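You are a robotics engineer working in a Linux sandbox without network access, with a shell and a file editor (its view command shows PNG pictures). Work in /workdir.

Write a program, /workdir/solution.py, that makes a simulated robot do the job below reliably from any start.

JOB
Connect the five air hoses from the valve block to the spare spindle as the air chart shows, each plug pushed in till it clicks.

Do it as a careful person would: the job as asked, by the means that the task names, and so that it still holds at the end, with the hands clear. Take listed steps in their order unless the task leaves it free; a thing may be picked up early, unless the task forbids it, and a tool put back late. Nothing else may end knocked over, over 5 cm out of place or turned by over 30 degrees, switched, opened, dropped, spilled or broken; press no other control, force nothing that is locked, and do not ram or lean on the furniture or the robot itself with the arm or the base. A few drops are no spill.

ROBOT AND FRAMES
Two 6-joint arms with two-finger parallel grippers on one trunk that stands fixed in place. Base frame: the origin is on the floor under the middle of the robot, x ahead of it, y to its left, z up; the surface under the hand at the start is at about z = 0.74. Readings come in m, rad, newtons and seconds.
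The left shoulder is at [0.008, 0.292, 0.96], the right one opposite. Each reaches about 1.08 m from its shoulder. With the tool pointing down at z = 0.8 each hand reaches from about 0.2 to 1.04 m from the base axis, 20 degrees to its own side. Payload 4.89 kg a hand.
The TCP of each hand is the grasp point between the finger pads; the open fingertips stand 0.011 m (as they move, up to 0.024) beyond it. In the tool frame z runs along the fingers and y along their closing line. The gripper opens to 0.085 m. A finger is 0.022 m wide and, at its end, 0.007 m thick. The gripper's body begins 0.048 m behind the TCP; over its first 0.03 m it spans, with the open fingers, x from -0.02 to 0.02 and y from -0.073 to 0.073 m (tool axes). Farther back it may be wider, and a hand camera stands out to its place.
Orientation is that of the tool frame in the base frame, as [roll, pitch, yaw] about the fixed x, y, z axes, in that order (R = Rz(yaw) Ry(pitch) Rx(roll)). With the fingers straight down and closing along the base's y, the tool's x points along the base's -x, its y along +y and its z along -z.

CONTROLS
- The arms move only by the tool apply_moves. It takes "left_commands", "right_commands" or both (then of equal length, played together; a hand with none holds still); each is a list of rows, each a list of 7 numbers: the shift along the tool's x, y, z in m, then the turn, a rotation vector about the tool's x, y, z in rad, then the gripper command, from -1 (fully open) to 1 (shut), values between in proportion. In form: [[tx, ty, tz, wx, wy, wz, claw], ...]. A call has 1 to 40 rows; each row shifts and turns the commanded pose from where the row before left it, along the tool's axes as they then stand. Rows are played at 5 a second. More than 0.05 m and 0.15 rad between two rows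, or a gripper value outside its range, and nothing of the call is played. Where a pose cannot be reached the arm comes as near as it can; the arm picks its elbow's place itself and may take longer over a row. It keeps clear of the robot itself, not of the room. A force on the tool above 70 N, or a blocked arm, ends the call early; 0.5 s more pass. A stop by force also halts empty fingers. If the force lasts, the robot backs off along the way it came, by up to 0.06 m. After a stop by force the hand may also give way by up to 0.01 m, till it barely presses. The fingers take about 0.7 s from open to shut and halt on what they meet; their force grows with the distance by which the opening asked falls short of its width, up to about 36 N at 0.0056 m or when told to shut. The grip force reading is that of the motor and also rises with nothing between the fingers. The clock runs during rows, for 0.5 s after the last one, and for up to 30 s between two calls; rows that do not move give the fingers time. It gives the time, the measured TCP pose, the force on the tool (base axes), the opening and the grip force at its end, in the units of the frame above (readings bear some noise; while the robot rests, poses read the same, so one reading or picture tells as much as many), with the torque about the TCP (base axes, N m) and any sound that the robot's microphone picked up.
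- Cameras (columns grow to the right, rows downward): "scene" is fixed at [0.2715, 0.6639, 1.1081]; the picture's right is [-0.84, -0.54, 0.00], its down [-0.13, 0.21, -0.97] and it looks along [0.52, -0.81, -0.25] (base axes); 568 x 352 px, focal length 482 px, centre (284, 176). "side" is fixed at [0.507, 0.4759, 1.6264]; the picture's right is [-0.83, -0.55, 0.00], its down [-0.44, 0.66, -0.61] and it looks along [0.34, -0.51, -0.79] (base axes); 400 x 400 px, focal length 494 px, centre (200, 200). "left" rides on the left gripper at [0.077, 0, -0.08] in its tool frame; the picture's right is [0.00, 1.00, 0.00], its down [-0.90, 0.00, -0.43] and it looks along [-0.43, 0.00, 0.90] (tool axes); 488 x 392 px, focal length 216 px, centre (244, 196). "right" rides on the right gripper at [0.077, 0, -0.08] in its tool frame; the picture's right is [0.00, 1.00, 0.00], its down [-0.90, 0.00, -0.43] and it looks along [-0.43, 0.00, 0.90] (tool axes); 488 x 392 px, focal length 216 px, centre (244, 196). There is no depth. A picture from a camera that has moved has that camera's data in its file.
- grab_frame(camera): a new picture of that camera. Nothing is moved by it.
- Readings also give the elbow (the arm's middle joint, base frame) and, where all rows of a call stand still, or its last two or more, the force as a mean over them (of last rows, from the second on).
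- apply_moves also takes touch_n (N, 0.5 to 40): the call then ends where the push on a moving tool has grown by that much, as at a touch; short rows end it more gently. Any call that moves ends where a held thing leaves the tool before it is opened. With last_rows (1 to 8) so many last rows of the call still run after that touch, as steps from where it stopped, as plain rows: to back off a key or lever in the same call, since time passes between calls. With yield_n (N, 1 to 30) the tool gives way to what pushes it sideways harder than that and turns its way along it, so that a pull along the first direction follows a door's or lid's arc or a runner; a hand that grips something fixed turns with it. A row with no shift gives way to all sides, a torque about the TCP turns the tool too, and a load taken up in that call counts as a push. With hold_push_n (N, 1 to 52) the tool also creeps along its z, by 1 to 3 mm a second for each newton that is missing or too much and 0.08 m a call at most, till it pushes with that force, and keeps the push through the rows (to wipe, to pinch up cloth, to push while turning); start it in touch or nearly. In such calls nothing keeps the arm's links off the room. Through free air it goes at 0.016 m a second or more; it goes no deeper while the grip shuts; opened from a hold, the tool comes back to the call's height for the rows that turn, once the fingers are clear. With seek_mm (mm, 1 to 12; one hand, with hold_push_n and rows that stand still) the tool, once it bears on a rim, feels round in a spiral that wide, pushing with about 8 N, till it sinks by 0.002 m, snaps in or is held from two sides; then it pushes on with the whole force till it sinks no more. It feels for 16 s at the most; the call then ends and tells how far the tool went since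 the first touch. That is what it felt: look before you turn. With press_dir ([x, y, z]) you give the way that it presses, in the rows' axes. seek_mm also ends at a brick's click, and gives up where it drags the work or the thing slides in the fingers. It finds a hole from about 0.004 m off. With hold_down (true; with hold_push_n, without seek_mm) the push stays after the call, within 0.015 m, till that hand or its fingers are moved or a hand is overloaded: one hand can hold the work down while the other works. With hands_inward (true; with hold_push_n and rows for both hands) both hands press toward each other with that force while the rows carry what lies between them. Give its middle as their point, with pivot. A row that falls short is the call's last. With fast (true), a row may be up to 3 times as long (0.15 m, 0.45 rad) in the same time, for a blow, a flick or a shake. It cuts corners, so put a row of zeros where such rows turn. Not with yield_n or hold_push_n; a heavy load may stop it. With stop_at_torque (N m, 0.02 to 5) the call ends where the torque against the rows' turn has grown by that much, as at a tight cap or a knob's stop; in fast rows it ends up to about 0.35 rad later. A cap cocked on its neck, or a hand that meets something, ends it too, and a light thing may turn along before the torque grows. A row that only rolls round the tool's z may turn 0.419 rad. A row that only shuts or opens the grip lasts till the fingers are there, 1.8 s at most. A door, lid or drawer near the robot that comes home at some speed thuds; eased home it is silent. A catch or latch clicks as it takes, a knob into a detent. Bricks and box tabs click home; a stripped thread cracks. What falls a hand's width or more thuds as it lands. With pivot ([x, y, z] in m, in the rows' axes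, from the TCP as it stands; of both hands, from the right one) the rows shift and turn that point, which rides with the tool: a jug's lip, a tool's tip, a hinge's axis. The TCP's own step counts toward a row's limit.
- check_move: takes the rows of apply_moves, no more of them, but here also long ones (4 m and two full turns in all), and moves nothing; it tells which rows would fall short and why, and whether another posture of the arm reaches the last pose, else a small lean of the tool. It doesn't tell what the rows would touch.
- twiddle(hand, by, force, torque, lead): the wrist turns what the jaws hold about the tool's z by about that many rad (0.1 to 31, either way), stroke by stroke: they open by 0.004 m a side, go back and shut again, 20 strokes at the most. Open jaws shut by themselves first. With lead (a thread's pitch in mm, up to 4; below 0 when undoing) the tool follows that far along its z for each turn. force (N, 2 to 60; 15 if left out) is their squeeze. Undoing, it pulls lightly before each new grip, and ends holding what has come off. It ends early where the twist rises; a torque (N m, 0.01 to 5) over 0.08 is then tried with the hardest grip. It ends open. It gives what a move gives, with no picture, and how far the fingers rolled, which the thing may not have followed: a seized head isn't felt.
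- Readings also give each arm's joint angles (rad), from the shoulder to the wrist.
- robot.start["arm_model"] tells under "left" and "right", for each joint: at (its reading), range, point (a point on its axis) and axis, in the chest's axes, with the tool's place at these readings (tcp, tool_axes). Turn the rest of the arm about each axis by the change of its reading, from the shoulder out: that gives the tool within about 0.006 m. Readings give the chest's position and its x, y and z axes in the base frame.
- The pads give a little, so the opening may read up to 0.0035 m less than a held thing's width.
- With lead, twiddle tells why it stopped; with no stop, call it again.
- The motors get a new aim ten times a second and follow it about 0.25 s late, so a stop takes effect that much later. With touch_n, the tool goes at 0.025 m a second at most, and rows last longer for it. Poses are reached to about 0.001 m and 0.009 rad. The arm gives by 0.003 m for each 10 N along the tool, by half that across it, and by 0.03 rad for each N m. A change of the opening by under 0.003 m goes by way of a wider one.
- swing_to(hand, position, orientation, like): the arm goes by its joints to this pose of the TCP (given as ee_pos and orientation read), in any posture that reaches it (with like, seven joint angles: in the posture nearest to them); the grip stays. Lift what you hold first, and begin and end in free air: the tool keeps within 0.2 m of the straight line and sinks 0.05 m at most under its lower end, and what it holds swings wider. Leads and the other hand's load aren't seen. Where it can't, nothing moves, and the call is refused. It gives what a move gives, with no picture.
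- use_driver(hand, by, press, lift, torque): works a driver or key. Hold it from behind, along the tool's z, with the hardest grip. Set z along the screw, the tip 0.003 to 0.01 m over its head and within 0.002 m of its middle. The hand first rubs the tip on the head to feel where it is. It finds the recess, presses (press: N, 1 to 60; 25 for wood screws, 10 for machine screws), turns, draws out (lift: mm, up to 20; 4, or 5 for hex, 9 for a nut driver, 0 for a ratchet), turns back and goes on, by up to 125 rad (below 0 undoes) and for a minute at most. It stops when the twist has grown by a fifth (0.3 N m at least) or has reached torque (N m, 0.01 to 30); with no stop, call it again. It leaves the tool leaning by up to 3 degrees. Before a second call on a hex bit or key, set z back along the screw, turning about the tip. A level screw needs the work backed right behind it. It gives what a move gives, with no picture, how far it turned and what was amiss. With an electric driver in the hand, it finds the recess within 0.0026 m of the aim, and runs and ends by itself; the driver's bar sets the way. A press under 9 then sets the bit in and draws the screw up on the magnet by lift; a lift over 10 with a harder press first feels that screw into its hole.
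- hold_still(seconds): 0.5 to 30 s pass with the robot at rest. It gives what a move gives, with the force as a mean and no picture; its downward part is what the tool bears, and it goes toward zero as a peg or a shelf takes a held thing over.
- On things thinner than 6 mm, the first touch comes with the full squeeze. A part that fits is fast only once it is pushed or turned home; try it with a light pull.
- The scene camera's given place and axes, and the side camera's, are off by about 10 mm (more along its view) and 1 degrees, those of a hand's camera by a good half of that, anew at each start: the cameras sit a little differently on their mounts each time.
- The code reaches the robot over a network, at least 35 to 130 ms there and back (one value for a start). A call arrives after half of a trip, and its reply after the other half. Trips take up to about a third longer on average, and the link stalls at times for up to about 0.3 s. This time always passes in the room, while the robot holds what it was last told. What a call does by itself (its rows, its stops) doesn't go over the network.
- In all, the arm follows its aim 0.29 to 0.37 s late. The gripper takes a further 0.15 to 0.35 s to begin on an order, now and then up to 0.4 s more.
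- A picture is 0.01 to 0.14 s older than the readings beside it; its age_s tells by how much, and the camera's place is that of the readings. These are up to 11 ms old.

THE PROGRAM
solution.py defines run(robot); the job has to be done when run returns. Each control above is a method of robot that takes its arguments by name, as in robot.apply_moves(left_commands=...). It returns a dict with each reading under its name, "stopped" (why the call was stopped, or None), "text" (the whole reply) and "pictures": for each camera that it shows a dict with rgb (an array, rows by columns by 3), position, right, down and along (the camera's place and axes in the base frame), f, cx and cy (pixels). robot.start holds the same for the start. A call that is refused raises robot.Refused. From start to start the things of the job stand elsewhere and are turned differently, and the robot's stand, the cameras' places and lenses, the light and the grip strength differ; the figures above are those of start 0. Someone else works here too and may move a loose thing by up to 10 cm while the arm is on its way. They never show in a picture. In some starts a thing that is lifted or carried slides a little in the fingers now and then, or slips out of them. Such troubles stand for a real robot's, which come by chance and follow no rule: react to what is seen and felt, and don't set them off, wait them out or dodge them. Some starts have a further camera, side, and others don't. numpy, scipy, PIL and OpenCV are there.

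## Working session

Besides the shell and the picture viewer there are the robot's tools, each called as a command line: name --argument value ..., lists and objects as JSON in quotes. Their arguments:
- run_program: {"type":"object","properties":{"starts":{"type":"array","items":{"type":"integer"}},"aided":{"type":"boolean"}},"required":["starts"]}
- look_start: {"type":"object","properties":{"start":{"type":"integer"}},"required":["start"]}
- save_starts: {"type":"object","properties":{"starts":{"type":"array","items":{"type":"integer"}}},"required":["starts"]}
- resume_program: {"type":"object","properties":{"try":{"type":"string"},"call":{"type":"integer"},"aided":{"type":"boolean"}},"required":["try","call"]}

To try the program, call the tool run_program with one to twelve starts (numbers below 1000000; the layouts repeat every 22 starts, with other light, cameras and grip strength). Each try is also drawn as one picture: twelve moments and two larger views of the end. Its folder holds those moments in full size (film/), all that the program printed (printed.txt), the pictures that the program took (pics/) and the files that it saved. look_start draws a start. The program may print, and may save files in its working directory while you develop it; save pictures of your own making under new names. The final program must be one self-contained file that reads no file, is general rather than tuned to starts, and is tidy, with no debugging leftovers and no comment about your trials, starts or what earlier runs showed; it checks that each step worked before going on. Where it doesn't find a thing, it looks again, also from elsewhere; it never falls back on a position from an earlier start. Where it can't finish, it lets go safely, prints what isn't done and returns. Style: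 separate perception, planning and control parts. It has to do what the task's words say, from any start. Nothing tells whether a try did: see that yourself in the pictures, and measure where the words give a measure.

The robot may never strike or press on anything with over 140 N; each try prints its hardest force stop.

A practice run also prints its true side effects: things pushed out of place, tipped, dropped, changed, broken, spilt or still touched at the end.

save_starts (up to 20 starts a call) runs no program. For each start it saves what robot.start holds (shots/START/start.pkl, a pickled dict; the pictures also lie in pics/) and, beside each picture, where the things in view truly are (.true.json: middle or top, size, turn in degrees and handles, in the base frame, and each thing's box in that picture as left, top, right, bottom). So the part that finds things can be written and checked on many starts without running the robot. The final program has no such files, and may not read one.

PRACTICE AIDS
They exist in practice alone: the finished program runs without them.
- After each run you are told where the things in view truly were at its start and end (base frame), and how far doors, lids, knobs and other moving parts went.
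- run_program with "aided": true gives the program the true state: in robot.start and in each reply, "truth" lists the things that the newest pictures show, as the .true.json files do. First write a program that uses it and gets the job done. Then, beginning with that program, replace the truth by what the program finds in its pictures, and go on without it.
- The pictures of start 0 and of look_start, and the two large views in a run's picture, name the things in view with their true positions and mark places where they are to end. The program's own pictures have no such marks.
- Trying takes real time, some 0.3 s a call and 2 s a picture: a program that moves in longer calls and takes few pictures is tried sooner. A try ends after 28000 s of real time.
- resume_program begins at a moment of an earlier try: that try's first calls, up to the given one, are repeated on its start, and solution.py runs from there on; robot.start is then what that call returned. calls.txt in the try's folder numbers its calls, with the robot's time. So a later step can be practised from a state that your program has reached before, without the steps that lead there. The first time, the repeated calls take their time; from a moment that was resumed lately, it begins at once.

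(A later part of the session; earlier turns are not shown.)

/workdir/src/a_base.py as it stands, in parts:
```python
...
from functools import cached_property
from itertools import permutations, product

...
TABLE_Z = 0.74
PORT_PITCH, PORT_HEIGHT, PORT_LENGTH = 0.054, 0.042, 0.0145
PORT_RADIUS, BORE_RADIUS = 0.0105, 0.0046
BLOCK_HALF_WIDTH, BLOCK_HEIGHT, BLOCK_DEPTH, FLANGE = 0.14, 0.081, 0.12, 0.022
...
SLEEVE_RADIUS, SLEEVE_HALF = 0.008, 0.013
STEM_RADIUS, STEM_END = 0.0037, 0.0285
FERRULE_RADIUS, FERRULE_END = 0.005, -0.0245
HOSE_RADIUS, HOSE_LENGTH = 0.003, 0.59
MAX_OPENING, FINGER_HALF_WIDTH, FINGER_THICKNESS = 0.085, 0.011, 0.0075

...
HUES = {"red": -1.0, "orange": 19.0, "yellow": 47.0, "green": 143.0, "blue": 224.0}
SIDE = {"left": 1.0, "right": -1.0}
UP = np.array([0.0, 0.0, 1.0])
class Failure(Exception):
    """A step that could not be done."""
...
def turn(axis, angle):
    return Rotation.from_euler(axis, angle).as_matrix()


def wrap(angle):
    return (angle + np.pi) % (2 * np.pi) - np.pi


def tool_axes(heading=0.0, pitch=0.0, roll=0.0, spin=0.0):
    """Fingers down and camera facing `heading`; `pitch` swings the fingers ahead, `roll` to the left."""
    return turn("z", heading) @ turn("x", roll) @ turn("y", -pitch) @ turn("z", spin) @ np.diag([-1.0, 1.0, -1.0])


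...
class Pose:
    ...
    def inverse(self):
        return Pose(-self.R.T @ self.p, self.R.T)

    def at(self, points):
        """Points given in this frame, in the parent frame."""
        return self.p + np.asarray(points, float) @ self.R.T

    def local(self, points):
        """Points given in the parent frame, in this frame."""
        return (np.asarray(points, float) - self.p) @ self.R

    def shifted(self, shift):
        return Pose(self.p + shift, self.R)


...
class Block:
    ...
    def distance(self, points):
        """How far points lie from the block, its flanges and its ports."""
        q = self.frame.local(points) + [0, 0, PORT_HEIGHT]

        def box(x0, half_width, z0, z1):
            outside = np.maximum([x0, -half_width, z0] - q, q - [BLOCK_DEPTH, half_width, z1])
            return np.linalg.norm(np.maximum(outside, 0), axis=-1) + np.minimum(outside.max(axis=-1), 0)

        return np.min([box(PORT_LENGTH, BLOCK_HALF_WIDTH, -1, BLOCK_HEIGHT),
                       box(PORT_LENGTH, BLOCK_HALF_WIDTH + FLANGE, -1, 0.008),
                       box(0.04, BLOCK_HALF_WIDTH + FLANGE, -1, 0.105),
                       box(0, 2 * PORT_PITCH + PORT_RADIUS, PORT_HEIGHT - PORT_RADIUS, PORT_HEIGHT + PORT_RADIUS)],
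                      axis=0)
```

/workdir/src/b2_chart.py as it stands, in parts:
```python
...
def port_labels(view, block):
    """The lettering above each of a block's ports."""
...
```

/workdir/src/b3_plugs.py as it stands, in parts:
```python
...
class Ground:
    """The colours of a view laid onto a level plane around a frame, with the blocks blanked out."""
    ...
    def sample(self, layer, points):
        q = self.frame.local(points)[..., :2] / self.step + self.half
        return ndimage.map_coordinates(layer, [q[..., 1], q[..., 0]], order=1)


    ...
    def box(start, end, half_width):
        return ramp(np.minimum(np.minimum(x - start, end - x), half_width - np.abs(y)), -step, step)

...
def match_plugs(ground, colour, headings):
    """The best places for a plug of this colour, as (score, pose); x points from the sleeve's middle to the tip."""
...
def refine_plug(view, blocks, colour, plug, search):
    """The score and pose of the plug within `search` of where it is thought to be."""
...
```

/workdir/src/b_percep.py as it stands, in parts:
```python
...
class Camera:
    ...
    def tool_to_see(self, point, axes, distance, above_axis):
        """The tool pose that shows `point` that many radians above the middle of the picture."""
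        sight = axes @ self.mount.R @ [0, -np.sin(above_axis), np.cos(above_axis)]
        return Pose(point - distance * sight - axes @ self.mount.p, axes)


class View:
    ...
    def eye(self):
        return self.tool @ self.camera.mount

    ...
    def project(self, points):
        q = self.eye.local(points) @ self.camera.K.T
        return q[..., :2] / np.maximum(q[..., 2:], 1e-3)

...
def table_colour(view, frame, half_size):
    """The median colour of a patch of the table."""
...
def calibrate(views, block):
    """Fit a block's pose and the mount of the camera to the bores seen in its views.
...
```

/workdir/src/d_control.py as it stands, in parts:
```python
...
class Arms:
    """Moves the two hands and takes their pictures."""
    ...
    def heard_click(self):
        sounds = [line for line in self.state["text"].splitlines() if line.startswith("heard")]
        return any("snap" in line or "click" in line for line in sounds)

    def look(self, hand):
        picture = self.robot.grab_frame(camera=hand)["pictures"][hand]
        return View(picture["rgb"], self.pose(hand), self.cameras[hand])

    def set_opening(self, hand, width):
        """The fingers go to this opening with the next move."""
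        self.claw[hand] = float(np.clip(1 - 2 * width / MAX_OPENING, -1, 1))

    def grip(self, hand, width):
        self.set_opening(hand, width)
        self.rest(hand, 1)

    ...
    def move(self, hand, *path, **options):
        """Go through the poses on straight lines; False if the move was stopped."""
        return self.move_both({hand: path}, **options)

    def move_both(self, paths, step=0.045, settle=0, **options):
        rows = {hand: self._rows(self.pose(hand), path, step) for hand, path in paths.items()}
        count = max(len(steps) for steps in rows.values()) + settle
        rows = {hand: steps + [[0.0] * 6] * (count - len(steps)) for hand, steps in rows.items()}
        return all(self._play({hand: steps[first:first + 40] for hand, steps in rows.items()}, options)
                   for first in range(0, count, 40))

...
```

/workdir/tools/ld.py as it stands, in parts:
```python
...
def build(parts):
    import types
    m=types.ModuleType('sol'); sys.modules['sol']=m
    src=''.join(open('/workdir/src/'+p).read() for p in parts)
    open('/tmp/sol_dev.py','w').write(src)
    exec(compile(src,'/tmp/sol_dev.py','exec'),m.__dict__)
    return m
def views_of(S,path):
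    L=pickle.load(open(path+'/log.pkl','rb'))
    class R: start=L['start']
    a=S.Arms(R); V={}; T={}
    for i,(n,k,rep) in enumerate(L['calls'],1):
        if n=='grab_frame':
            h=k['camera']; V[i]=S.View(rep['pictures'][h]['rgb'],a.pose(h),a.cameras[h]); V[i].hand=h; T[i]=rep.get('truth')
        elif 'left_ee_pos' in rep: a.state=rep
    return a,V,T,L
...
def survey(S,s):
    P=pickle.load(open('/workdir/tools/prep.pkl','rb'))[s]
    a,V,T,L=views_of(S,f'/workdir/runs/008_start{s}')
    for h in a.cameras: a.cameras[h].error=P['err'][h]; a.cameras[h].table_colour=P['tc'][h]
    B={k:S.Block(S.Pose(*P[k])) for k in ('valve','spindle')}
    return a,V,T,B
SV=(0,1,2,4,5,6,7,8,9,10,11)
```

```bash
cd /workdir && python3 - <<'EOF'
s=open('/workdir/src/a_base.py').read()
s=s.replace("MAX_OPENING, FINGER_HALF_WIDTH, FINGER_THICKNESS = 0.085, 0.011, 0.0075","""BENCH_FRONT, BENCH_SIDE = 0.29, 0.43  # from a block's middle port to the bench's edges
MAX_OPENING, FINGER_HALF_WIDTH, FINGER_THICKNESS, FINGER_END = 0.085, 0.011, 0.008, 0.0242""")
s=s.replace('''        return np.min([box(PORT_LENGTH, BLOCK_HALF_WIDTH, -1, BLOCK_HEIGHT),
                       box(PORT_LENGTH, BLOCK_HALF_WIDTH + FLANGE, -1, 0.008),
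                       box(0.04, BLOCK_HALF_WIDTH + FLANGE, -1, 0.105),
                       box(0, 2 * PORT_PITCH + PORT_RADIUS, PORT_HEIGHT - PORT_RADIUS, PORT_HEIGHT + PORT_RADIUS)],
                      axis=0)
''','''        return np.min([box(PORT_LENGTH, BLOCK_HALF_WIDTH, BLOCK_HEIGHT),
                       box(PORT_LENGTH, BLOCK_HALF_WIDTH + FLANGE, 0.012),
                       box(0.04, BLOCK_HALF_WIDTH + FLANGE, 0.115),
                       box(0, 2 * PORT_PITCH + PORT_RADIUS, PORT_HEIGHT + PORT_RADIUS)], axis=0)
''').replace('''        def box(x0, half_width, z0, z1):
            outside = np.maximum([x0, -half_width, z0] - q, q - [BLOCK_DEPTH, half_width, z1])''','''        def box(front, half_width, height):
            outside = np.maximum([front, -half_width, -1] - q, q - [1, half_width, height])''').replace("How far points lie from the block, its flanges and its ports.","How far points lie from the block, its flanges, its ports and what stands on it.")
open('/workdir/src/a_base.py','w').write(s)
EOF
cat >> src/b3_plugs.py <<'EOF'
def trace_hose(ground, colour, plug):
    """Frames along the hose from the plug's ferrule on, 6 mm apart, x pointing back to the plug."""
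    place, course = plug.at([FERRULE_END, 0, 0]), plug.heading + np.pi
    frames, gap = [], 0
    while gap < 6 and len(frames) * 0.006 < HOSE_LENGTH:
        courses = course + np.radians(np.arange(-30, 31, 3))
        ways = np.column_stack([np.cos(courses), np.sin(courses), 0 * courses])
        colouring = ground.sample(ground.layers[colour], place + np.linspace(0.004, 0.02, 9)[:, None, None] * ways)
        weights = np.exp(12 * colouring.mean(axis=0) - 4 * (courses - course) ** 2)
        course = np.average(courses, weights=weights)
        place = place + 0.006 * np.array([np.cos(course), np.sin(course), 0])
        gap = 0 if ground.sample(ground.layers[colour], place[None])[0] > 0.4 else gap + 1
        frames.append(Pose.level(place, wrap(course + np.pi)))
    return frames[:len(frames) - gap]


EOF
cat > src/c_plan.py <<'EOF'
# ======================================================================================
# Planning
# ======================================================================================

class Reach:
    """The kinematics of one arm, from the robot's own model of it."""

    def __init__(self, model, chest):
        self.home, self.limits = np.array(model["at"]), np.array(model["range"])
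        self.points, self.axes = chest.at(model["point"]), np.array(model["axis"]) @ chest.R.T
        self.tool = chest @ Pose(np.array(model["tcp"]), Rotation.from_matrix(np.array(model["tool_axes"]).T).as_matrix())

    def forward(self, angles):
        """The tool's pose and each joint's place and axis."""
        link, points, axes = Pose(np.zeros(3), np.eye(3)), [], []
        for point, axis, change in zip(self.points, self.axes, angles - self.home):
            points.append(link.at(point))
            axes.append(link.R @ axis)
            R = cv2.Rodrigues(axis * change)[0]
            link = link @ Pose(point - R @ point, R)
        return link @ self.tool, np.array(points), np.array(axes)

    def joint_places(self, tool):
        """Where the joints stand with the tool at this pose; None if the arm can't get there with ease."""
        angles = self.home.copy()
        angles[-1] += wrap(tool_heading(tool)) - wrap(tool_heading(self.tool))
        for _ in range(25):
            pose, points, axes = self.forward(angles)
            error = np.r_[tool.p - pose.p, Rotation.from_matrix(tool.R @ pose.R.T).as_rotvec()]
            if np.abs(error).max() < 1e-3:
                room = np.minimum(angles - self.limits[:, 0], self.limits[:, 1] - angles)
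                return points if (room >= [0.1, 0.1, -1, 0.42, 0.1, 0.1, 0.2]).all() else None
            jacobian = np.hstack([np.cross(axes, pose.p - points), axes]).T
            change = jacobian.T @ np.linalg.solve(jacobian @ jacobian.T + 1e-4 * np.eye(6), error)
            angles += change * min(1, 0.5 / np.abs(change).max())
        return None


def tool_heading(tool):
    return np.arctan2(-tool.R[1, 0], -tool.R[0, 0])


def gripper_outline(opening):
    """Points on the outside of the gripper and its camera, in the tool frame."""
    half = opening / 2
    heights = np.arange(0, 0.12, 0.006)
    wide = np.interp(heights, [0, 0.02, 0.037, 0.051, 0.087], [half + 0.008, half + 0.013, half + 0.015, half + 0.031, 0.062])
    thick = np.interp(heights, [0.04, 0.05, 0.1, 0.11], [FINGER_HALF_WIDTH, 0.02, 0.02, 0.04])
    fingers = [[a * x, b * y, FINGER_END - height] for height, x, y in zip(heights, thick, wide)
               for a, b in product((-1, 0, 1), repeat=2)]
    return np.array(fingers + list(product((0.06, 0.11), (-0.03, 0, 0.03), (-0.065, -0.11))))


@dataclass
class Grasp:
    """A pose of the tool with its fingertips down at the table, either side of a sleeve or hose."""
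    tool: Pose
    opening: float
    pitch: float
    clutter: float

    @property
    def above(self):
        return self.tool.shifted(0.11 * UP)


class Planner:
    """Chooses grasps, leans and resting places that the arms can reach without touching anything."""

    def __init__(self, start, blocks):
        chest = Pose(np.array(start["chest position"]), np.array(start["chest axes"]).T)
        self.reach = {hand: Reach(start["arm_model"][hand], chest) for hand in SIDE}
        self.blocks = list(blocks)
        self.wall = min(block.frame.p[1] for block in self.blocks) - BENCH_SIDE - 0.015

    def reaches(self, hand, tool):
        if tool.at(gripper_outline(0.03))[:, 1].min() < self.wall + 0.02:
            return False
        joints = self.reach[hand].joint_places(tool)
        return joints is not None and joints[3:, 1].min() > self.wall + 0.08

    def clears_blocks(self, tool, opening):
        outline = tool.at(gripper_outline(opening))
        return all(block.distance(outline).min() > 0.004 for block in self.blocks)

    def insertion_roll(self, hand, port, pitch):
        """The least roll about the port's axis with which the hand gets to it; None if there is none."""
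        for roll in -SIDE[hand] * np.array([0, 0.15, 0.3, 0.45]):
            axes = tool_axes(port.heading, pitch, roll)
            if self.reaches(hand, Pose(port.at([-0.005, 0, 0]) - 0.03 * axes[:, 2], axes)):
                return roll
        return None

    def grasps(self, hand, ground, frame, radius, pitches, rolls, most_clutter):
        """The grasps of a round part that lies along the frame's x, the plainest first."""
        options = product(pitches, rolls, (0.012, 0.006))
        for pitch, roll, play in sorted(options, key=lambda o: abs(o[0]) + 2.5 * abs(o[1]) - 20 * o[2]):
            opening, axes = 2 * radius + play, tool_axes(frame.heading, pitch, roll)
            raised = (opening / 2 + FINGER_THICKNESS) * abs(np.sin(roll)) + FINGER_HALF_WIDTH * abs(np.sin(pitch))
            tool = Pose(frame.p + ((radius - raised) / -axes[2, 2] - FINGER_END) * axes[:, 2], axes)
            across = np.linspace(radius + 0.003, opening / 2 + FINGER_THICKNESS + 0.002, 7)
            prints = [[[x, side * y, 0] for x in np.linspace(-0.013, 0.013, 14) for y in across] for side in (-1, 1)]
            clutter = ground.sample(ground.cluttered, frame.at(prints)).mean(axis=1).max()
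            grasp = Grasp(tool, opening, pitch, clutter)
            if clutter <= most_clutter and self.clears_blocks(tool, opening) and self.reaches(hand, grasp.above):
                yield grasp

    def sleeve_grasp(self, hand, ground, plug, port):
        """A grasp with which the plug can be pushed into the port, or None."""
        pitches = [pitch for pitch in (0, 0.15, 0.3) if self.insertion_roll(hand, port, pitch) is not None]
        frame = Pose(plug.at([-0.0035, 0, 0]), plug.R)
        return next(self.grasps(hand, ground, frame, SLEEVE_RADIUS, pitches, (0, -0.12, 0.12), 0.03), None)

    def freeing_grasp(self, hand, ground, plug, hose, skip):
        """A grasp of the sleeve, else of the hose as near to it as can be, just to move the plug; or None."""
        def either_way(frame, radius, rolls):
            for heading in sorted((frame.heading, wrap(frame.heading + np.pi)), key=abs):
                level = Pose.level([*frame.p[:2], self.blocks[0].table_z + radius], heading)
                yield from self.grasps(hand, ground, level, radius, (0, 0.2, -0.2), rolls, 0.03)

        places = [(plug, SLEEVE_RADIUS, (0, -0.12, 0.12, -0.24, 0.24))] + [(frame, HOSE_RADIUS + 0.001, (0,)) for frame in hose[1::3]]
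        found = (next(either_way(*place), None) for place in places)
        return next(islice((grasp for grasp in found if grasp), skip, None), None)

    def resting_pose(self, hand, ground, colour, plug, grasp, block, port):
        """Where to set the tool down so that the plug it carries lies free and can be gripped; or None."""
        others = ground.cluttered - ground.layers[colour] > 0.4
        room = ndimage.distance_transform_edt(~others & (ground.seen > 0.5)) * ground.step
        in_plug = plug.inverse() @ grasp.tool
        spots = block.frame.at([[x, y, 0] for x in np.arange(-0.22, -0.055, 0.01) for y in np.arange(-0.24, 0.245, 0.01)])
        spots[:, 2] = plug.p[2]
        most_turn = 1.0 if np.linalg.norm(in_plug.p) < 0.08 else 0.0
        heading = np.clip(plug.heading, -1.9, 1.9) if most_turn else plug.heading
        options = []
        for change in np.unique(most_turn * np.linspace(-0.6, 0.6, 5)):
            way = turn("z", heading + change)[:, 0]
            free = np.min([ground.sample(room, spots + along * way) + extra
                           for along, extra in ((-0.045, 0.02), (-0.02, 0.005), (0, 0), (0.02, 0.008))], axis=0)
            costs = np.linalg.norm(spots - plug.p, axis=1) + 0.05 * abs(change) + 12 * np.maximum(0.04 - free, 0)
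            options += [(cost, spot, heading + change) for cost, spot in zip(costs, spots)]
        for _, spot, heading in sorted(options, key=lambda option: option[0])[:300:3]:
            target = Pose.level(spot, heading)
            tool = target @ in_plug
            if (self.clears_blocks(tool, grasp.opening + 0.01) and self.reaches(hand, tool.shifted(0.06 * UP))
                    and self.reaches(hand, Pose(spot + 0.14 * UP, tool_axes(heading, 0.15)))):
                return tool
        return None


EOF
sed -i 's/from itertools import permutations, product/from itertools import islice, permutations, product/' src/a_base.py
cat > src/e_job.py <<'EOF'
# ======================================================================================
# The job
# ======================================================================================

PORT_VIEWS = [dict(pitch=0.85), dict(pitch=0.55, spin=0.8), dict(pitch=0.4, roll=0.35),
              dict(pitch=0.4, roll=-0.35), dict(pitch=0.55, spin=-0.8)]


class Job:
    def __init__(self, robot):
        self.arms = Arms(robot)
        self.blocks, self.hands, self.chart, self.planner = {}, {}, None, None
        self.connected = set()

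    # ---------------------------------------------------------------- survey

    def find_blocks(self):
        arms, views = self.arms, []
        for x, y, z in ((0.76, 0.0, 1.0), (0.68, 0.06, 1.06), (0.72, -0.04, 1.1)):
            for hand in SIDE:
                arms.set_opening(hand, MAX_OPENING)
            arms.move_both({hand: [Pose(np.array([x, y + 0.22 * SIDE[hand] - 0.04, z]), tool_axes(pitch=0.3))]
                            for hand in SIDE})
            for hand in SIDE:
                view = arms.look(hand)
                view.camera.table_colour = table_colour(view, Pose.level([0.76, view.eye.p[1], TABLE_Z], 0), (0.1, 0.2))
                views.append(view)
            found = find_blocks(views)
            if min(score for score, _ in found.values()) > 0.25:
                self.blocks = {name: block for name, (_, block) in found.items()}
                self.hands = dict(zip(sorted(found, key=lambda name: -self.blocks[name].frame.p[1]), SIDE))
                return
        raise Failure("the valve block and the spindle were not found")

    def measure_ports(self):
        """Fit both blocks and cameras; returns the lettering above the ports."""
        arms, views, labels, trusted = self.arms, {name: [] for name in self.blocks}, {}, {}
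        for distance, above_axis in ((0.2, 0.2), (0.23, 0.1), (0.18, 0.3)):
            for lean in PORT_VIEWS:
                arms.move_both({hand: [arms.cameras[hand].tool_to_see(
                    self.blocks[name].frame.p, tool_axes(self.blocks[name].frame.heading, **lean), distance, above_axis)]
                    for name, hand in self.hands.items()}, settle=1)
                for name, hand in self.hands.items():
                    views[name].append(arms.look(hand))
            for name in self.blocks:
                self.blocks[name], trusted[name] = calibrate(views[name], self.blocks[name])
                labels[name] = port_labels(views[name][-len(PORT_VIEWS)], self.blocks[name])
            if all(trusted.values()):
                return labels
        raise Failure("the ports could not be measured")

    def read_chart(self, labels):
        middle = np.mean([block.frame.p for block in self.blocks.values()], axis=0)
        for hand, shift in product(("right", "left"), ([0.03, 0, 0.25], [-0.04, 0.06, 0.25], [-0.04, -0.07, 0.23])):
            self.go(hand, Pose(middle + shift, tool_axes(pitch=0.95)))
            self.chart = read_chart(self.arms.look(hand), labels)
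            if self.chart:
                return
        raise Failure("the air chart could not be read")

    # ---------------------------------------------------------------- getting about

    def park_pose(self, hand):
        block = next(self.blocks[name] for name in self.hands if self.hands[name] == hand)
        return Pose(block.frame.at([-0.27, 0.17 * SIDE[hand], 0.27]), tool_axes())

    def go(self, hand, pose):
        """Bring one open hand to a pose in free air, and the other out of its way."""
        other = "left" if hand == "right" else "right"
        paths = {hand: [pose]}
        if np.linalg.norm(self.arms.pose(other).p - self.park_pose(other).p) > 0.02:
            self.arms.move(other, self.park_pose(other))
        self.arms.move_both(paths, settle=1)

    def ground(self, view, middle, half_size, step):
        level = Pose.level([*middle[:2], self.blocks["valve"].table_z + SLEEVE_RADIUS], 0)
        return Ground(view, self.blocks.values(), level, half_size, step)

    # ---------------------------------------------------------------- one plug

    def find_plug(self, name, colour):
        """The loose plug that suits this block, with the ground around it."""
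        hand, block = self.hands[name], self.blocks[name]
        seated = [self.blocks[other].port(self.chart[other][colour]).at([-SLEEVE_HALF, 0, 0])
                  for other in self.blocks if (other, colour) in self.connected]
        self.arms.set_opening(hand, MAX_OPENING)
        for ahead, outward, distance in ((-0.15, 0.11, 0.35), (-0.15, -0.06, 0.33), (-0.25, 0.16, 0.3)):
            middle = block.frame.at([ahead, outward * SIDE[hand], -PORT_HEIGHT])
            self.go(hand, self.arms.cameras[hand].tool_to_see(middle, tool_axes(pitch=-0.1), distance, 0.25))
            view = self.arms.look(hand)
            ground = self.ground(view, middle, (0.27, 0.38), 0.002)
            plugs = []
            for _, plug in match_plugs(ground, colour, np.radians(np.arange(0, 360, 15)))[:4]:
                score, plug = refine_plug(view, self.blocks.values(), colour, plug, 0.004)
                print("  cand", colour, round(float(score), 2), plug.p, round(plug.heading, 2))  # DEBUG
                if score > 0.62 and all(np.linalg.norm(view.project(plug.p) - view.project(p)) > 15 for p in seated):
                    plugs.append(plug)
            if plugs:
                return max(plugs, key=lambda plug: SIDE[hand] * plug.p[1]), ground
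        raise Failure(f"no loose {colour} plug was seen")

    def close_on(self, hand, grasp):
        """From above, go down till the fingertips touch, and shut them."""
        arms = self.arms
        arms.set_opening(hand, grasp.opening)
        arms.move(hand, grasp.tool.shifted(0.03 * UP), step=0.02, settle=2)
        arms.move(hand, grasp.tool.shifted(-0.004 * UP), step=0.004, touch_n=4)
        short = arms.pose(hand).p[2] - grasp.tool.p[2]
        print("  short", round(short, 4))  # DEBUG
        arms.move(hand, grasp.tool.shifted((short + 0.001) * UP))
        arms.grip(hand, 0)
        return short

    def let_go(self, hand, rise=0.07):
        arms = self.arms
        arms.grip(hand, min(arms.opening(hand), 2 * SLEEVE_RADIUS) + 0.01)
        tool = arms.pose(hand)
        clear = tool.shifted(-0.03 * tool.R[:, 2])
        arms.move(hand, clear, clear.shifted(rise * UP), step=0.015)

    def set_down(self, hand, tool):
        self.arms.move(hand, tool.shifted(0.05 * UP), tool.shifted(0.015 * UP), step=0.025)
        self.arms.move(hand, tool.shifted(0.002 * UP), step=0.004, touch_n=4)
        self.let_go(hand)

    def free_plug(self, name, colour, plug, ground, attempt):
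        """Move a plug that can't be gripped as it lies to a clear place."""
        hand, block = self.hands[name], self.blocks[name]
        grasp = self.planner.freeing_grasp(hand, ground, plug, trace_hose(ground, colour, plug), attempt % 3)
        rest = grasp and self.planner.resting_pose(hand, ground, colour, plug, grasp, block, None)
        if not rest:
            raise Failure(f"no way to free the {colour} plug")
        print("  freeing", grasp.tool.p, tool_heading(grasp.tool), grasp.opening, "->", rest.p, tool_heading(rest))  # DEBUG
        self.arms.set_opening(hand, grasp.opening)
        self.go(hand, grasp.above)
        self.close_on(hand, grasp)
        self.arms.move(hand, self.arms.pose(hand).shifted(0.05 * UP), step=0.02)
        if self.arms.opening(hand) < 0.002:
            raise Failure(f"the {colour} hose was missed")
        self.set_down(hand, rest)

    def pick(self, name, colour, port, attempt):
        """Grip the plug's sleeve; returns the plug's pose in the tool frame, or None if it had to be freed first."""
        arms, hand = self.arms, self.hands[name]
        plug, ground = self.find_plug(name, colour)
        grasp = self.planner.sleeve_grasp(hand, ground, plug, port)
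        if grasp:
            self.go(hand, grasp.above)
            view = arms.look(hand)
            score, near = refine_plug(view, self.blocks.values(), colour, plug, 0.02)
            print("  close", round(float(score), 2), plug.local(near.p), round(wrap(near.heading - plug.heading), 2))  # DEBUG
            if score < 0.62:
                raise Failure(f"the {colour} plug is no longer where it was")
            plug = near
            grasp = self.planner.sleeve_grasp(hand, self.ground(view, plug.p, (0.04, 0.04), 0.001), plug, port)
        if not grasp:
            self.free_plug(name, colour, plug, ground, attempt)
            return None
        print("  grasp", grasp.tool.p, "pitch", grasp.pitch, "opening", grasp.opening, "clutter", round(grasp.clutter, 3))  # DEBUG
        self.close_on(hand, grasp)
        tool = arms.pose(hand)
        held = Pose(tool.local(plug.p) * [1, 0, 1], tool_axes(pitch=grasp.pitch).T)
        arms.move(hand, tool.shifted(0.09 * UP), step=0.02)
        self.check_grip(hand, colour)
        return held, grasp.pitch

    def check_grip(self, hand, colour):
        if abs(self.arms.opening(hand) - 2 * SLEEVE_RADIUS + 0.0005) > 0.002:
            raise Failure(f"the {colour} plug is not in the fingers")

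    def insert(self, hand, colour, port, held, pitch):
        arms = self.arms
        rolled = Pose(port.p, port.R @ turn("x", self.planner.insertion_roll(hand, port, pitch)))

        def tool_at(depth):
            return rolled @ Pose(np.array([depth - STEM_END, 0, 0]), np.eye(3)) @ held.inverse()

        def depth():
            return port.local((arms.pose(hand) @ held).at([STEM_END, 0, 0]))[0]

        arms.move(hand, tool_at(-0.025).shifted(0.05 * UP), tool_at(-0.025), tool_at(-0.012), step=0.025, settle=2)
        self.check_grip(hand, colour)
        arms.look(hand)
        print("  HELD", held.p, pitch)  # DEBUG
        arms.move(hand, tool_at(-0.006), settle=1)
        arms.move(hand, tool_at(0.022), step=0.003, touch_n=6)
        clicked = arms.heard_click()
        print("  depth", round(depth(), 4), clicked)  # DEBUG
        if not clicked and depth() > 0.005:
            arms.move(hand, arms.pose(hand).shifted(0.018 * port.R[:, 0]), step=0.002, touch_n=24)
            clicked = arms.heard_click()
            print("  depth", round(depth(), 4), clicked)  # DEBUG
        if not clicked:
            arms.rest(hand, 5, hold_push_n=25, seek_mm=7, press_dir=held.R[:, 0].tolist())
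            clicked = arms.heard_click()
            print("  seek depth", round(depth(), 4), clicked)  # DEBUG
        holds = not arms.move(hand, arms.pose(hand).shifted(-0.02 * port.R[:, 0]), step=0.002, touch_n=5)
        print("  pull depth", round(depth(), 4), holds)  # DEBUG
        if not (clicked and holds):
            raise Failure(f"the {colour} plug did not click in")
        self.let_go(hand)

    def connect(self, name, colour):
        hand, block = self.hands[name], self.blocks[name]
        port = block.port(self.chart[name][colour])
        for attempt in range(5):
            print("PLUG", name, colour, attempt)  # DEBUG
            try:
                picked = self.pick(name, colour, port, attempt)
                if picked:
                    self.insert(hand, colour, port, *picked)
                    self.connected.add((name, colour))
                    return
            except Failure as failure:
                print(f"Trying again: {failure}.")
                if self.arms.opening(hand) < 0.02:
                    tool = self.arms.pose(hand)
                    if self.arms.opening(hand) > 0.002:
                        self.set_down(hand, Pose(port.at([-0.11, 0.02 * SIDE[hand], 0.025 - PORT_HEIGHT]), tool_axes()))
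                    else:
                        self.let_go(hand)

    def run(self):
        self.find_blocks()
        labels = self.measure_ports()
        self.planner = Planner(self.arms.robot.start, self.blocks.values())
        self.read_chart(labels)
        for name in ("valve", "spindle"):
            for colour in sorted(HUES, key=lambda colour: -SIDE[self.hands[name]] * self.chart[name][colour]):
                self.connect(name, colour)
        self.go("left", self.park_pose("left"))


def run(robot):
    job = Job(robot)
    try:
        job.run()
    except Failure as failure:
        print(f"Stopped: {failure}.")
    for name, colour in product(("valve", "spindle"), HUES):
        if (name, colour) not in job.connected:
            print(f"Not done: the {colour} hose is not connected to the {name}.")
EOF
cat > src/z_debug.py <<'EOF'


# ---- DEBUG TAIL
import pickle as _pickle, time as _time, builtins as _b, traceback as _tb
np.set_printoptions(precision=4, suppress=True, linewidth=170)
DBG = []
_f = None
def print(*a):
    if _f: _b.print(*a, file=_f, flush=True)
    if str(a[0]).startswith(('Trying', 'Not done', 'Stopped', 'END', 'Again')): _b.print(*a)
class _Log:
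    def __init__(s, robot):
        s.r = robot; s.start = robot.start; s.Refused = robot.Refused; s.calls = []; s.t = 0
    def __getattr__(s, name):
        def call(**k):
            rep = getattr(s.r, name)(**k)
            s.calls.append((name, k, rep)); s.last = rep
            if name == 'apply_moves':
                s.t = rep['time_s']
                txt = [l[:150] for l in rep['text'].split('\n') if not l.startswith(('left_', 'right_', 'chest', 'time_s', 'left joints', 'right joints'))]
                for h in ('left', 'right'):
                    if h + '_commands' in k:
                        print(f"     #{len(s.calls)} t={rep['time_s']} {h[0]} n={len(k[h+'_commands'])}", rep[h + '_ee_pos'], 'w', rep[h + '_width'], 'F', rep[h + '_wrist_force'], {a: b for a, b in k.items() if 'commands' not in a and a != 'press_dir'} or '', txt or '')
            else:
                print(f"     #{len(s.calls)} {name} {k if name == 'grab_frame' else ''}")
            return rep
        return call
_run = run
def run(robot):
    global _f
    _f = open('debug.txt', 'w')
    L = _Log(robot)
    try:
        _run(L)
    except Exception:
        print('Stopped EXC', _tb.format_exc()[-900:])
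        raise
    finally:
        _pickle.dump({'start': robot.start, 'calls': L.calls}, open('log.pkl', 'wb'))
        print('END t', L.t, 'calls', len(L.calls), 'cpu', round(_time.process_time()))
EOF
cat > build.sh <<'EOF'
cd /workdir; cat src/a_base.py src/b_percep.py src/b2_chart.py src/b3_plugs.py src/c_plan.py src/d_control.py src/e_job.py src/z_debug.py > solution.py; python3 -m pyflakes solution.py 2>/dev/null; python3 -c "import solution"
EOF
sh build.sh
sed -i "s/^def views_of/ALL=['a_base.py','b_percep.py','b2_chart.py','b3_plugs.py','c_plan.py','d_control.py','e_job.py']\ndef views_of/" tools/ld.py
cat > tools/p1.py <<'EOF'
from ld import *
S=build(ALL)
np.set_printoptions(precision=3,suppress=True,linewidth=200)
CH={'valve': {'blue': 0, 'red': 1, 'yellow': 2, 'green': 3, 'orange': 4}, 'spindle': {'blue': 1, 'red': 0, 'yellow': 4, 'green': 2, 'orange': 3}}
for s in SV:
    a,V,T,B=survey(S,s); P=S.Planner(a.robot.start,B.values())
    if s==0: print(P.reach['left'].forward(np.array(a.state['left_joint angles']))[0].p,a.state['left_ee_pos'])
    for i,n,h in ((24,'valve','left'),(23,'spindle','right')):
        v=V[i]; g=S.Ground(v,B.values(),S.Pose.level([0.75,v.eye.p[1],0.748],0),(0.25,0.42),0.002); out=[]
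        for c in S.HUES:
            pl=max([m[1] for m in S.match_plugs(g,c,np.radians(np.arange(0,360,15))) if m[0]>0.6],key=lambda p:p.p[1]*S.SIDE[h]); sc,pl=S.refine_plug(v,B.values(),c,pl,0.004)
            t0=time.time(); port=B[n].port(CH[n][c]); G=P.sleeve_grasp(h,g,pl,port)
            if G: out.append(f"{c[0]} p{G.pitch} o{G.opening*1e3:.0f} r{P.insertion_roll(h,port,G.pitch):.2f}")
            else:
                hose=S.trace_hose(g,c,pl); G=P.freeing_grasp(h,g,pl,hose,0); R=G and P.resting_pose(h,g,c,pl,G,B[n],port)
                out.append(f"{c[0]} FREE {pl.p[:2]} n{len(hose)} d{G and round(np.linalg.norm((G.tool.p-pl.p)[:2]),3)} {R and (R.p-G.tool.p)[:2]} {time.time()-t0:.1f}s")
        print(s,n[0],' | '.join(out))
EOF
python3 tools/p1.py
```

```text
[0.778 0.134 0.981] [0.7772, 0.1337, 0.9814]
0 v r p0 o28 r-0.00 | o p0.15 o28 r-0.30 | y p0 o28 r-0.15 | g p0 o28 r-0.45 | b FREE [0.68  0.084] n37 dNone None 0.2s
0 s r p0 o28 r0.00 | o p0 o28 r0.00 | y FREE [ 0.802 -0.392] n43 d0.108 None 1.4s | g p0 o28 r0.00 | b p0.15 o28 r0.00
1 v r FREE [0.844 0.179] n59 d0.041 [-0.028  0.046] 0.2s | o p0 o28 r-0.45 | y p0 o28 r-0.00 | g p0 o28 r-0.30 | b p0 o28 r-0.00
1 s r p0 o28 r0.00 | o p0 o28 r0.00 | y FREE [ 0.786 -0.343] n41 d0.036 None 1.3s | g p0 o28 r0.00 | b FREE [ 0.85  -0.365] n46 d0.007 [-0.034 -0.049] 0.2s
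2 v r p0 o28 r-0.00 | o p0 o22 r-0.30 | y FREE [0.855 0.234] n61 d0.005 [-0.099  0.071] 0.1s | g p0 o28 r-0.00 | b p0 o28 r-0.00
2 s r FREE [ 0.856 -0.299] n47 d0.273 None 2.1s | o p0 o28 r0.00 | y p0 o28 r0.00 | g p0 o28 r0.00 | b p0 o28 r0.00
4 v r p0 o28 r-0.00 | o p0 o28 r-0.00 | y FREE [0.864 0.267] n55 d0.203 [-0.088  0.038] 0.4s | g p0 o28 r-0.00 | b p0 o28 r-0.00
4 s r FREE [ 0.694 -0.224] n43 d0.108 None 1.0s | o FREE [ 0.718 -0.35 ] n53 d0.216 [-0.053 -0.024] 0.3s | y FREE [ 0.76  -0.387] n69 d0.0 None 1.4s | g p0 o28 r0.00 | b FREE [ 0.656 -0.245] n35 d0.126 None 1.5s
5 v r p0 o28 r-0.00 | o p0 o28 r-0.30 | y p0 o28 r-0.00 | g p0 o28 r-0.00 | b p0 o28 r-0.00
5 s r FREE [ 0.763 -0.454] n64 d0.0 None 0.8s | o FREE [ 0.724 -0.385] n51 d0.0 None 0.9s | y p0 o28 r0.00 | g p0 o28 r0.00 | b FREE [ 0.688 -0.375] n45 d0.198 None 1.0s
6 v r p0 o28 r-0.00 | o p0 o28 r-0.00 | y p0 o28 r-0.00 | g p0 o28 r-0.00 | b FREE [0.685 0.275] n37 d0.036 [-0.019  0.14 ] 0.1s
6 s r p0 o28 r0.00 | o p0.15 o28 r0.00 | y FREE [ 0.792 -0.247] n49 d0.0 None 0.8s | g FREE [ 0.618 -0.336] n52 d0.0 None 0.9s | b FREE [ 0.653 -0.362] n59 d0.0 None 0.9s
7 v r p0 o28 r-0.00 | o p0 o28 r-0.30 | y p0 o28 r-0.00 | g p0 o28 r-0.00 | b p0 o28 r-0.00
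7 s r FREE [ 0.768 -0.315] n42 d0.054 [0.038 0.04 ] 0.1s | o FREE [ 0.856 -0.339] n56 dNone None 0.4s | y FREE [ 0.756 -0.421] n19 d0.0 None 0.9s | g FREE [ 0.632 -0.439] n56 d0.0 None 0.9s | b FREE [ 0.676 -0.409] n52 d0.0 None 0.9s
8 v r p0 o28 r-0.00 | o FREE [0.841 0.128] n24 dNone None 0.1s | y p0 o28 r-0.00 | g p0 o28 r-0.00 | b p0 o28 r-0.00
8 s r FREE [ 0.844 -0.418] n65 d0.305 [-0.048  0.003] 0.2s | o p0.15 o28 r0.00 | y FREE [ 0.8   -0.313] n53 d0.0 None 0.9s | g FREE [ 0.63  -0.401] n50 d0.0 None 1.1s | b FREE [ 0.67  -0.354] n45 d0.0 None 1.1s
9 v r p0 o28 r-0.00 | o p0 o28 r-0.30 | y p0 o28 r-0.00 | g p0 o28 r-0.00 | b p0 o28 r-0.00
9 s r p0 o28 r0.00 | o FREE [ 0.722 -0.37 ] n49 d0.0 None 1.3s | y FREE [ 0.861 -0.329] n52 dNone None 0.7s | g FREE [ 0.632 -0.462] n58 d0.0 None 1.5s | b p0 o28 r0.00
10 v r p0 o28 r-0.00 | o p0 o28 r-0.30 | y FREE [0.836 0.225] n58 d0.149 [-0.021  0.   ] 0.1s | g p0 o28 r-0.00 | b p0 o28 r-0.00
10 s r FREE [ 0.839 -0.276] n44 d0.005 None 0.8s | o p0.15 o28 r0.00 | y FREE [ 0.787 -0.436] n67 d0.0 None 0.9s | g p0.15 o28 r0.00 | b p0.15 o28 r0.00
11 v r FREE [0.831 0.202] n44 dNone None 0.2s | o FREE [0.716 0.325] n57 d0.072 [-0.04   0.001] 0.1s | y p0 o28 r-0.00 | g p0 o28 r-0.00 | b p0 o28 r-0.00
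11 s r p0 o28 r0.00 | o p0 o28 r0.00 | y FREE [ 0.857 -0.28 ] n53 dNone None 0.2s | g FREE [ 0.649 -0.243] n35 d0.0 None 0.9s | b FREE [ 0.714 -0.224] n29 d0.036 [-0.018 -0.061] 0.1s
```

```bash
cd /workdir && sed -i 's/angles\[-1\] += wrap(tool_heading(tool)) - wrap(tool_heading(self.tool))/angles[-1] += (tool_heading(tool) - tool_heading(self.tool)) * self.axes[-1, 2]/' src/c_plan.py && python3 tools/p1.py; python3 - <<'EOF'
import pickle
for n in (0,6):
    s=pickle.load(open(f'/workdir/shots/{n}/start.pkl','rb'))
    m=s['arm_model']['right']
    for k in ('at','axis','range','point'): print(k,m[k])
EOF
```

```text
[0.778 0.134 0.981] [0.7772, 0.1337, 0.9814]
0 v r p0 o28 r-0.00 | o p0.15 o28 r-0.30 | y p0 o28 r-0.15 | g p0 o28 r-0.45 | b FREE [0.68  0.084] n37 dNone None 0.2s
0 s r p0 o28 r0.00 | o p0 o28 r0.00 | y FREE [ 0.802 -0.392] n43 d0.108 [-0.017 -0.082] 0.2s | g p0 o28 r0.00 | b p0 o28 r0.00
1 v r FREE [0.844 0.179] n59 d0.041 [-0.028  0.046] 0.1s | o p0 o28 r-0.45 | y p0 o28 r-0.00 | g p0 o28 r-0.30 | b p0 o28 r-0.00
1 s r p0 o28 r0.00 | o p0 o28 r0.00 | y FREE [ 0.786 -0.343] n41 d0.036 [0.007 0.011] 0.1s | g p0 o28 r0.00 | b FREE [ 0.85  -0.365] n46 d0.007 [-0.034 -0.049] 0.1s
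2 v r p0 o28 r-0.00 | o p0 o22 r-0.30 | y FREE [0.855 0.234] n61 d0.005 [-0.099  0.071] 0.1s | g p0 o28 r-0.00 | b p0 o28 r-0.00
2 s r FREE [ 0.856 -0.299] n47 d0.273 [-0.08  -0.036] 0.4s | o p0 o28 r0.00 | y p0 o28 r0.00 | g p0 o28 r0.00 | b p0 o28 r0.00
4 v r p0 o28 r-0.00 | o p0 o28 r-0.00 | y FREE [0.864 0.267] n55 d0.203 [-0.088  0.038] 0.4s | g p0 o28 r-0.00 | b p0 o28 r-0.00
4 s r FREE [ 0.694 -0.224] n43 d0.108 [-0.038 -0.11 ] 0.2s | o FREE [ 0.718 -0.35 ] n53 d0.216 [-0.053 -0.024] 0.1s | y p0 o28 r0.00 | g p0 o28 r0.00 | b FREE [ 0.656 -0.245] n35 d0.126 [-0.001 -0.08 ] 0.1s
5 v r p0 o28 r-0.00 | o p0 o28 r-0.30 | y p0 o28 r-0.00 | g p0 o28 r-0.00 | b p0 o28 r-0.00
5 s r p0 o28 r0.00 | o p0 o28 r0.00 | y p0 o28 r0.00 | g p0 o28 r0.00 | b FREE [ 0.688 -0.375] n45 d0.198 [ 0.117 -0.01 ] 0.1s
6 v r p0 o28 r-0.00 | o p0 o28 r-0.00 | y p0 o28 r-0.00 | g p0 o28 r-0.00 | b FREE [0.685 0.275] n37 d0.036 [-0.019  0.14 ] 0.1s
6 s r p0 o28 r0.00 | o p0 o28 r0.00 | y p0 o28 r0.00 | g p0 o28 r0.00 | b p0 o28 r0.00
7 v r p0 o28 r-0.00 | o p0 o28 r-0.30 | y p0 o28 r-0.00 | g p0 o28 r-0.00 | b p0 o28 r-0.00
7 s r FREE [ 0.768 -0.315] n42 d0.054 [0.038 0.04 ] 0.1s | o FREE [ 0.856 -0.339] n56 dNone None 0.4s | y p0 o28 r0.00 | g p0 o28 r0.00 | b p0 o28 r0.00
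8 v r p0 o28 r-0.00 | o FREE [0.841 0.128] n24 dNone None 0.1s | y p0 o28 r-0.00 | g p0 o28 r-0.00 | b p0 o28 r-0.00
8 s r FREE [ 0.844 -0.418] n65 d0.305 [-0.048  0.003] 0.2s | o p0.15 o28 r0.00 | y p0 o28 r0.00 | g p0 o28 r0.00 | b p0 o28 r0.00
9 v r p0 o28 r-0.00 | o p0 o28 r-0.30 | y p0 o28 r-0.00 | g p0 o28 r-0.00 | b p0 o28 r-0.00
9 s r p0 o28 r0.00 | o p0 o28 r0.00 | y FREE [ 0.861 -0.329] n52 dNone None 0.3s | g p0 o28 r0.00 | b p0 o28 r0.00
10 v r p0 o28 r-0.00 | o p0 o28 r-0.30 | y FREE [0.836 0.225] n58 d0.149 [-0.021  0.   ] 0.1s | g p0 o28 r-0.00 | b p0 o28 r-0.00
10 s r FREE [ 0.839 -0.276] n44 d0.005 [-0.064  0.121] 0.1s | o p0 o28 r0.00 | y p0 o28 r0.00 | g p0 o28 r0.00 | b p0 o28 r0.00
11 v r FREE [0.831 0.202] n44 dNone None 0.1s | o FREE [0.716 0.325] n57 d0.072 [-0.04   0.001] 0.1s | y p0 o28 r-0.00 | g p0 o28 r-0.00 | b p0 o28 r-0.00
11 s r p0 o28 r0.00 | o p0 o28 r0.00 | y FREE [ 0.857 -0.28 ] n53 dNone None 0.2s | g p0 o28 r0.00 | b FREE [ 0.714 -0.224] n29 d0.036 [-0.018 -0.061] 0.1s
at [-0.25552, 0.16214, 0.0, 1.57097, 1.73311, 1.5708, -0.25552]
axis [[0.0, 0.0, 1.0], [0.2528, 0.9675, 0.0], [0.0, 0.0, 0.0], [0.2528, 0.9675, 0.0], [-0.2528, -0.9675, 0.0], [-0.9675, 0.2528, 0.0], [0.0, 0.0, -1.0]]
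range [[-2.96706, 2.96706], [-1.65806, 1.95477], [0.0, 0.0], [0.03491, 2.86234], [-1.15192, 4.76475], [-2.96706, 2.96706], [-3.05433, 3.05433]]
point [[0.06, -0.42, 0.0], [0.0949, -0.2865, 0.0], [0.0949, -0.2865, 0.0], [0.1281, -0.4306, 0.4194], [0.5024, -0.5284, 0.3561], [0.5345, -0.4055, 0.3561], [0.6313, -0.4308, 0.2561]]
at [0.19897, 0.18396, 0.0, 1.44531, 1.62926, 1.5708, 0.19897]
axis [[0.0, 0.0, 1.0], [-0.1976, 0.9803, 0.0], [0.0, 0.0, 0.0], [-0.1976, 0.9803, 0.0], [0.1976, -0.9803, 0.0], [-0.9803, -0.1976, 0.0], [0.0, 0.0, -1.0]]
range [[-2.96706, 2.96706], [-1.65806, 1.95477], [0.0, 0.0], [0.03491, 2.86234], [-1.15192, 4.76475], [-2.96706, 2.96706], [-3.05433, 3.05433]]
point [[0.06, -0.42, 0.0], [0.0327, -0.2847, 0.0], [0.0327, -0.2847, 0.0], [0.1348, -0.3978, 0.4178], [0.5184, -0.3204, 0.3949], [0.4933, -0.1959, 0.3949], [0.5913, -0.1762, 0.2949]]
```

```bash
cd /workdir && sh build.sh
```

```text
(no output)
```

run_program --starts '[5,7,9,1]' --aided true

```text
start 5: the program ran to its end; ended at 359 s after 200 calls; force stops 0; side effects: none; picture: runs/009_start5/film.png
truly, at the start (base frame, m): green air hose middle [0.662, -0.16, 0.744]; green hose plug middle [0.642, 0.173, 0.748], turned 4.0 degrees; green hose plug middle [0.68, -0.493, 0.748], turned -178.0 degrees; blue air hose middle [0.681, -0.055, 0.744]; blue hose plug middle [0.675, 0.266, 0.748], turned -180.0 degrees; blue hose plug middle [0.689, -0.377, 0.748], turned 2.0 degrees; orange air hose middle [0.741, -0.054, 0.745]; orange hose plug middle [0.779, 0.276, 0.748], turned -15.0 degrees; orange hose plug middle [0.724, -0.387, 0.748], turned 177.0 degrees; red air hose middle [0.766, -0.133, 0.744]; red hose plug middle [0.791, 0.186, 0.748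], turned 171.0 degrees; red hose plug middle [0.764, -0.454, 0.748], turned -1.0 degrees; yellow air hose middle [0.779, 0.032, 0.745]; yellow hose plug middle [0.729, 0.362, 0.748], turned -174.0 degrees; yellow hose plug middle [0.818, -0.298, 0.748], turned 4.0 degrees
truly, at the end (base frame, m): green air hose middle [0.702, -0.109, 0.761]; green hose plug middle [0.864, 0.031, 0.782], turned -40.0 degrees; green hose plug middle [0.864, -0.255, 0.782], turned -97.0 degrees; blue air hose middle [0.679, -0.007, 0.751]; blue hose plug middle [0.864, 0.193, 0.782], turned -74.0 degrees; blue hose plug middle [0.666, -0.308, 0.748], turned -169.0 degrees; orange air hose middle [0.701, -0.175, 0.761]; orange hose plug middle [0.864, -0.023, 0.782], turned -89.0 degrees; orange hose plug middle [0.863, -0.309, 0.782], turned -90.0 degrees; red air hose middle [0.714, -0.022, 0.758]; red hose plug middle [0.864, 0.139, 0.782], turned 89.0 degrees; red hose plug middle [0.864, -0.147, 0.782], turned -94.0 degrees; yellow air hose middle [0.733, -0.139, 0.758]; yellow hose plug middle [0.863, 0.085, 0.782], turned 89.0 degrees; yellow hose plug middle [0.864, -0.363, 0.782], turned -93.0 degrees
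Trying again: no way to free the blue plug.
Trying again: no way to free the blue plug.
Trying again: no way to free the blue plug.
Trying again: no way to free the blue plug.
Trying again: no way to free the blue plug.
Not done: the blue hose is not connected to the spindle.
END t 358.5 calls 200 cpu 41

start 7: the program ran to its end; ended at 397 s after 231 calls; force stops 0; side effects: none; picture: runs/009_start7/film.png
truly, at the start (base frame, m): green air hose middle [0.638, -0.107, 0.744]; green hose plug middle [0.628, 0.226, 0.748], turned 7.0 degrees; green hose plug middle [0.632, -0.441, 0.748], turned 178.0 degrees; blue air hose middle [0.673, -0.09, 0.744]; blue hose plug middle [0.699, 0.229, 0.748], turned 173.0 degrees; blue hose plug middle [0.676, -0.411, 0.748], turned 0.0 degrees; orange air hose middle [0.855, -0.008, 0.744]; orange hose plug middle [0.851, 0.325, 0.748], turned 1.0 degrees; orange hose plug middle [0.856, -0.342, 0.748], turned 180.0 degrees; red air hose middle [0.709, -0.002, 0.746]; red hose plug middle [0.646, 0.312, 0.748], turned -173.0 degrees; red hose plug middle [0.768, -0.317, 0.748], turned 7.0 degrees; yellow air hose middle [0.763, -0.089, 0.744]; yellow hose plug middle [0.768, 0.244, 0.748], turned 0.0 degrees; yellow hose plug middle [0.756, -0.423, 0.748], turned 178.0 degrees
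truly, at the end (base frame, m): green air hose middle [0.702, -0.108, 0.76]; green hose plug middle [0.864, 0.031, 0.782], turned -84.0 degrees; green hose plug middle [0.864, -0.255, 0.782], turned -92.0 degrees; blue air hose middle [0.727, -0.002, 0.761]; blue hose plug middle [0.864, 0.193, 0.782], turned -80.0 degrees; blue hose plug middle [0.864, -0.201, 0.782], turned -96.0 degrees; orange air hose middle [0.704, -0.186, 0.757]; orange hose plug middle [0.864, -0.023, 0.782], turned -88.0 degrees; red air hose middle [0.715, -0.06, 0.752]; red hose plug middle [0.864, 0.139, 0.782], turned 89.0 degrees; red hose plug middle [0.765, -0.354, 0.748], turned 24.0 degrees; yellow air hose middle [0.736, -0.135, 0.756]; yellow hose plug middle [0.864, 0.085, 0.782], turned -85.0 degrees
Trying again: no way to free the red plug.
Trying again: no way to free the red plug.
Trying again: no way to free the red plug.
Trying again: no way to free the red plug.
Trying again: no way to free the red plug.
Trying again: the orange plug did not click in.
Not done: the red hose is not connected to the spindle.
END t 397.0 calls 231 cpu 44

start 9: the program ran to its end; ended at 387 s after 229 calls; force stops 0; side effects: none; picture: runs/009_start9/film.png
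truly, at the start (base frame, m): green air hose middle [0.64, -0.13, 0.744]; green hose plug middle [0.645, 0.204, 0.748], turned 0.0 degrees; green hose plug middle [0.633, -0.463, 0.748], turned 178.0 degrees; blue air hose middle [0.707, 0.012, 0.745]; blue hose plug middle [0.73, 0.331, 0.748], turned 5.0 degrees; blue hose plug middle [0.675, -0.307, 0.748], turned 179.0 degrees; orange air hose middle [0.704, -0.042, 0.744]; orange hose plug middle [0.689, 0.289, 0.748], turned -4.0 degrees; orange hose plug middle [0.722, -0.372, 0.748], turned 175.0 degrees; red air hose middle [0.763, -0.046, 0.744]; red hose plug middle [0.769, 0.276, 0.748], turned 178.0 degrees; red hose plug middle [0.759, -0.367, 0.748], turned 0.0 degrees; yellow air hose middle [0.841, 0.001, 0.744]; yellow hose plug middle [0.819, 0.334, 0.748], turned 5.0 degrees; yellow hose plug middle [0.862, -0.332, 0.748], turned -177.0 degrees
truly, at the end (base frame, m): green air hose middle [0.702, -0.11, 0.762]; green hose plug middle [0.864, 0.031, 0.782], turned -83.0 degrees; green hose plug middle [0.864, -0.255, 0.782], turned -87.0 degrees; blue air hose middle [0.727, -0.002, 0.76]; blue hose plug middle [0.864, 0.193, 0.782], turned 88.0 degrees; blue hose plug middle [0.864, -0.201, 0.781], turned 95.0 degrees; orange air hose middle [0.703, -0.168, 0.759]; orange hose plug middle [0.864, -0.023, 0.782], turned -89.0 degrees; orange hose plug middle [0.864, -0.309, 0.782], turned -89.0 degrees; red air hose middle [0.711, -0.013, 0.756]; red hose plug middle [0.864, 0.139, 0.782], turned 76.0 degrees; red hose plug middle [0.864, -0.147, 0.782], turned -98.0 degrees; yellow air hose middle [0.734, -0.14, 0.757]; yellow hose plug middle [0.864, 0.085, 0.781], turned -79.0 degrees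; yellow hose plug middle [0.864, -0.363, 0.782], turned -92.0 degrees
Trying again: the yellow hose was missed.
END t 386.9 calls 229 cpu 37

start 1: the program ran to its end; ended at 386 s after 207 calls; force stops 0; side effects: none; picture: runs/009_start1/film.png
truly, at the start (base frame, m): green air hose middle [0.658, -0.201, 0.744]; green hose plug middle [0.624, 0.131, 0.748], turned 7.0 degrees; green hose plug middle [0.691, -0.533, 0.748], turned -175.0 degrees; blue air hose middle [0.804, -0.049, 0.744]; blue hose plug middle [0.759, 0.269, 0.748], turned -171.0 degrees; blue hose plug middle [0.85, -0.368, 0.748], turned 7.0 degrees; orange air hose middle [0.695, -0.027, 0.744]; orange hose plug middle [0.65, 0.304, 0.748], turned 9.0 degrees; orange hose plug middle [0.739, -0.357, 0.748], turned -173.0 degrees; red air hose middle [0.781, -0.13, 0.745]; red hose plug middle [0.845, 0.181, 0.748], turned 157.0 degrees; red hose plug middle [0.774, -0.45, 0.748], turned 4.0 degrees; yellow air hose middle [0.849, -0.021, 0.745]; yellow hose plug middle [0.869, 0.31, 0.748], turned 173.0 degrees; yellow hose plug middle [0.785, -0.344, 0.748], turned -26.0 degrees
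truly, at the end (base frame, m): green air hose middle [0.702, -0.159, 0.761]; green hose plug middle [0.864, -0.019, 0.782], turned -90.0 degrees; green hose plug middle [0.864, -0.305, 0.782], turned -93.0 degrees; blue air hose middle [0.728, -0.05, 0.757]; blue hose plug middle [0.864, 0.143, 0.782], turned -56.0 degrees; blue hose plug middle [0.864, -0.251, 0.782], turned -98.0 degrees; orange air hose middle [0.702, -0.226, 0.76]; orange hose plug middle [0.864, -0.073, 0.782], turned -89.0 degrees; orange hose plug middle [0.864, -0.359, 0.782], turned -90.0 degrees; red air hose middle [0.708, -0.057, 0.758]; red hose plug middle [0.864, 0.089, 0.782], turned -86.0 degrees; red hose plug middle [0.864, -0.197, 0.782], turned -92.0 degrees; yellow air hose middle [0.733, -0.184, 0.758]; yellow hose plug middle [0.864, 0.035, 0.782], turned 84.0 degrees; yellow hose plug middle [0.864, -0.413, 0.782], turned -103.0 degrees
END t 386.1 calls 207 cpu 31
```

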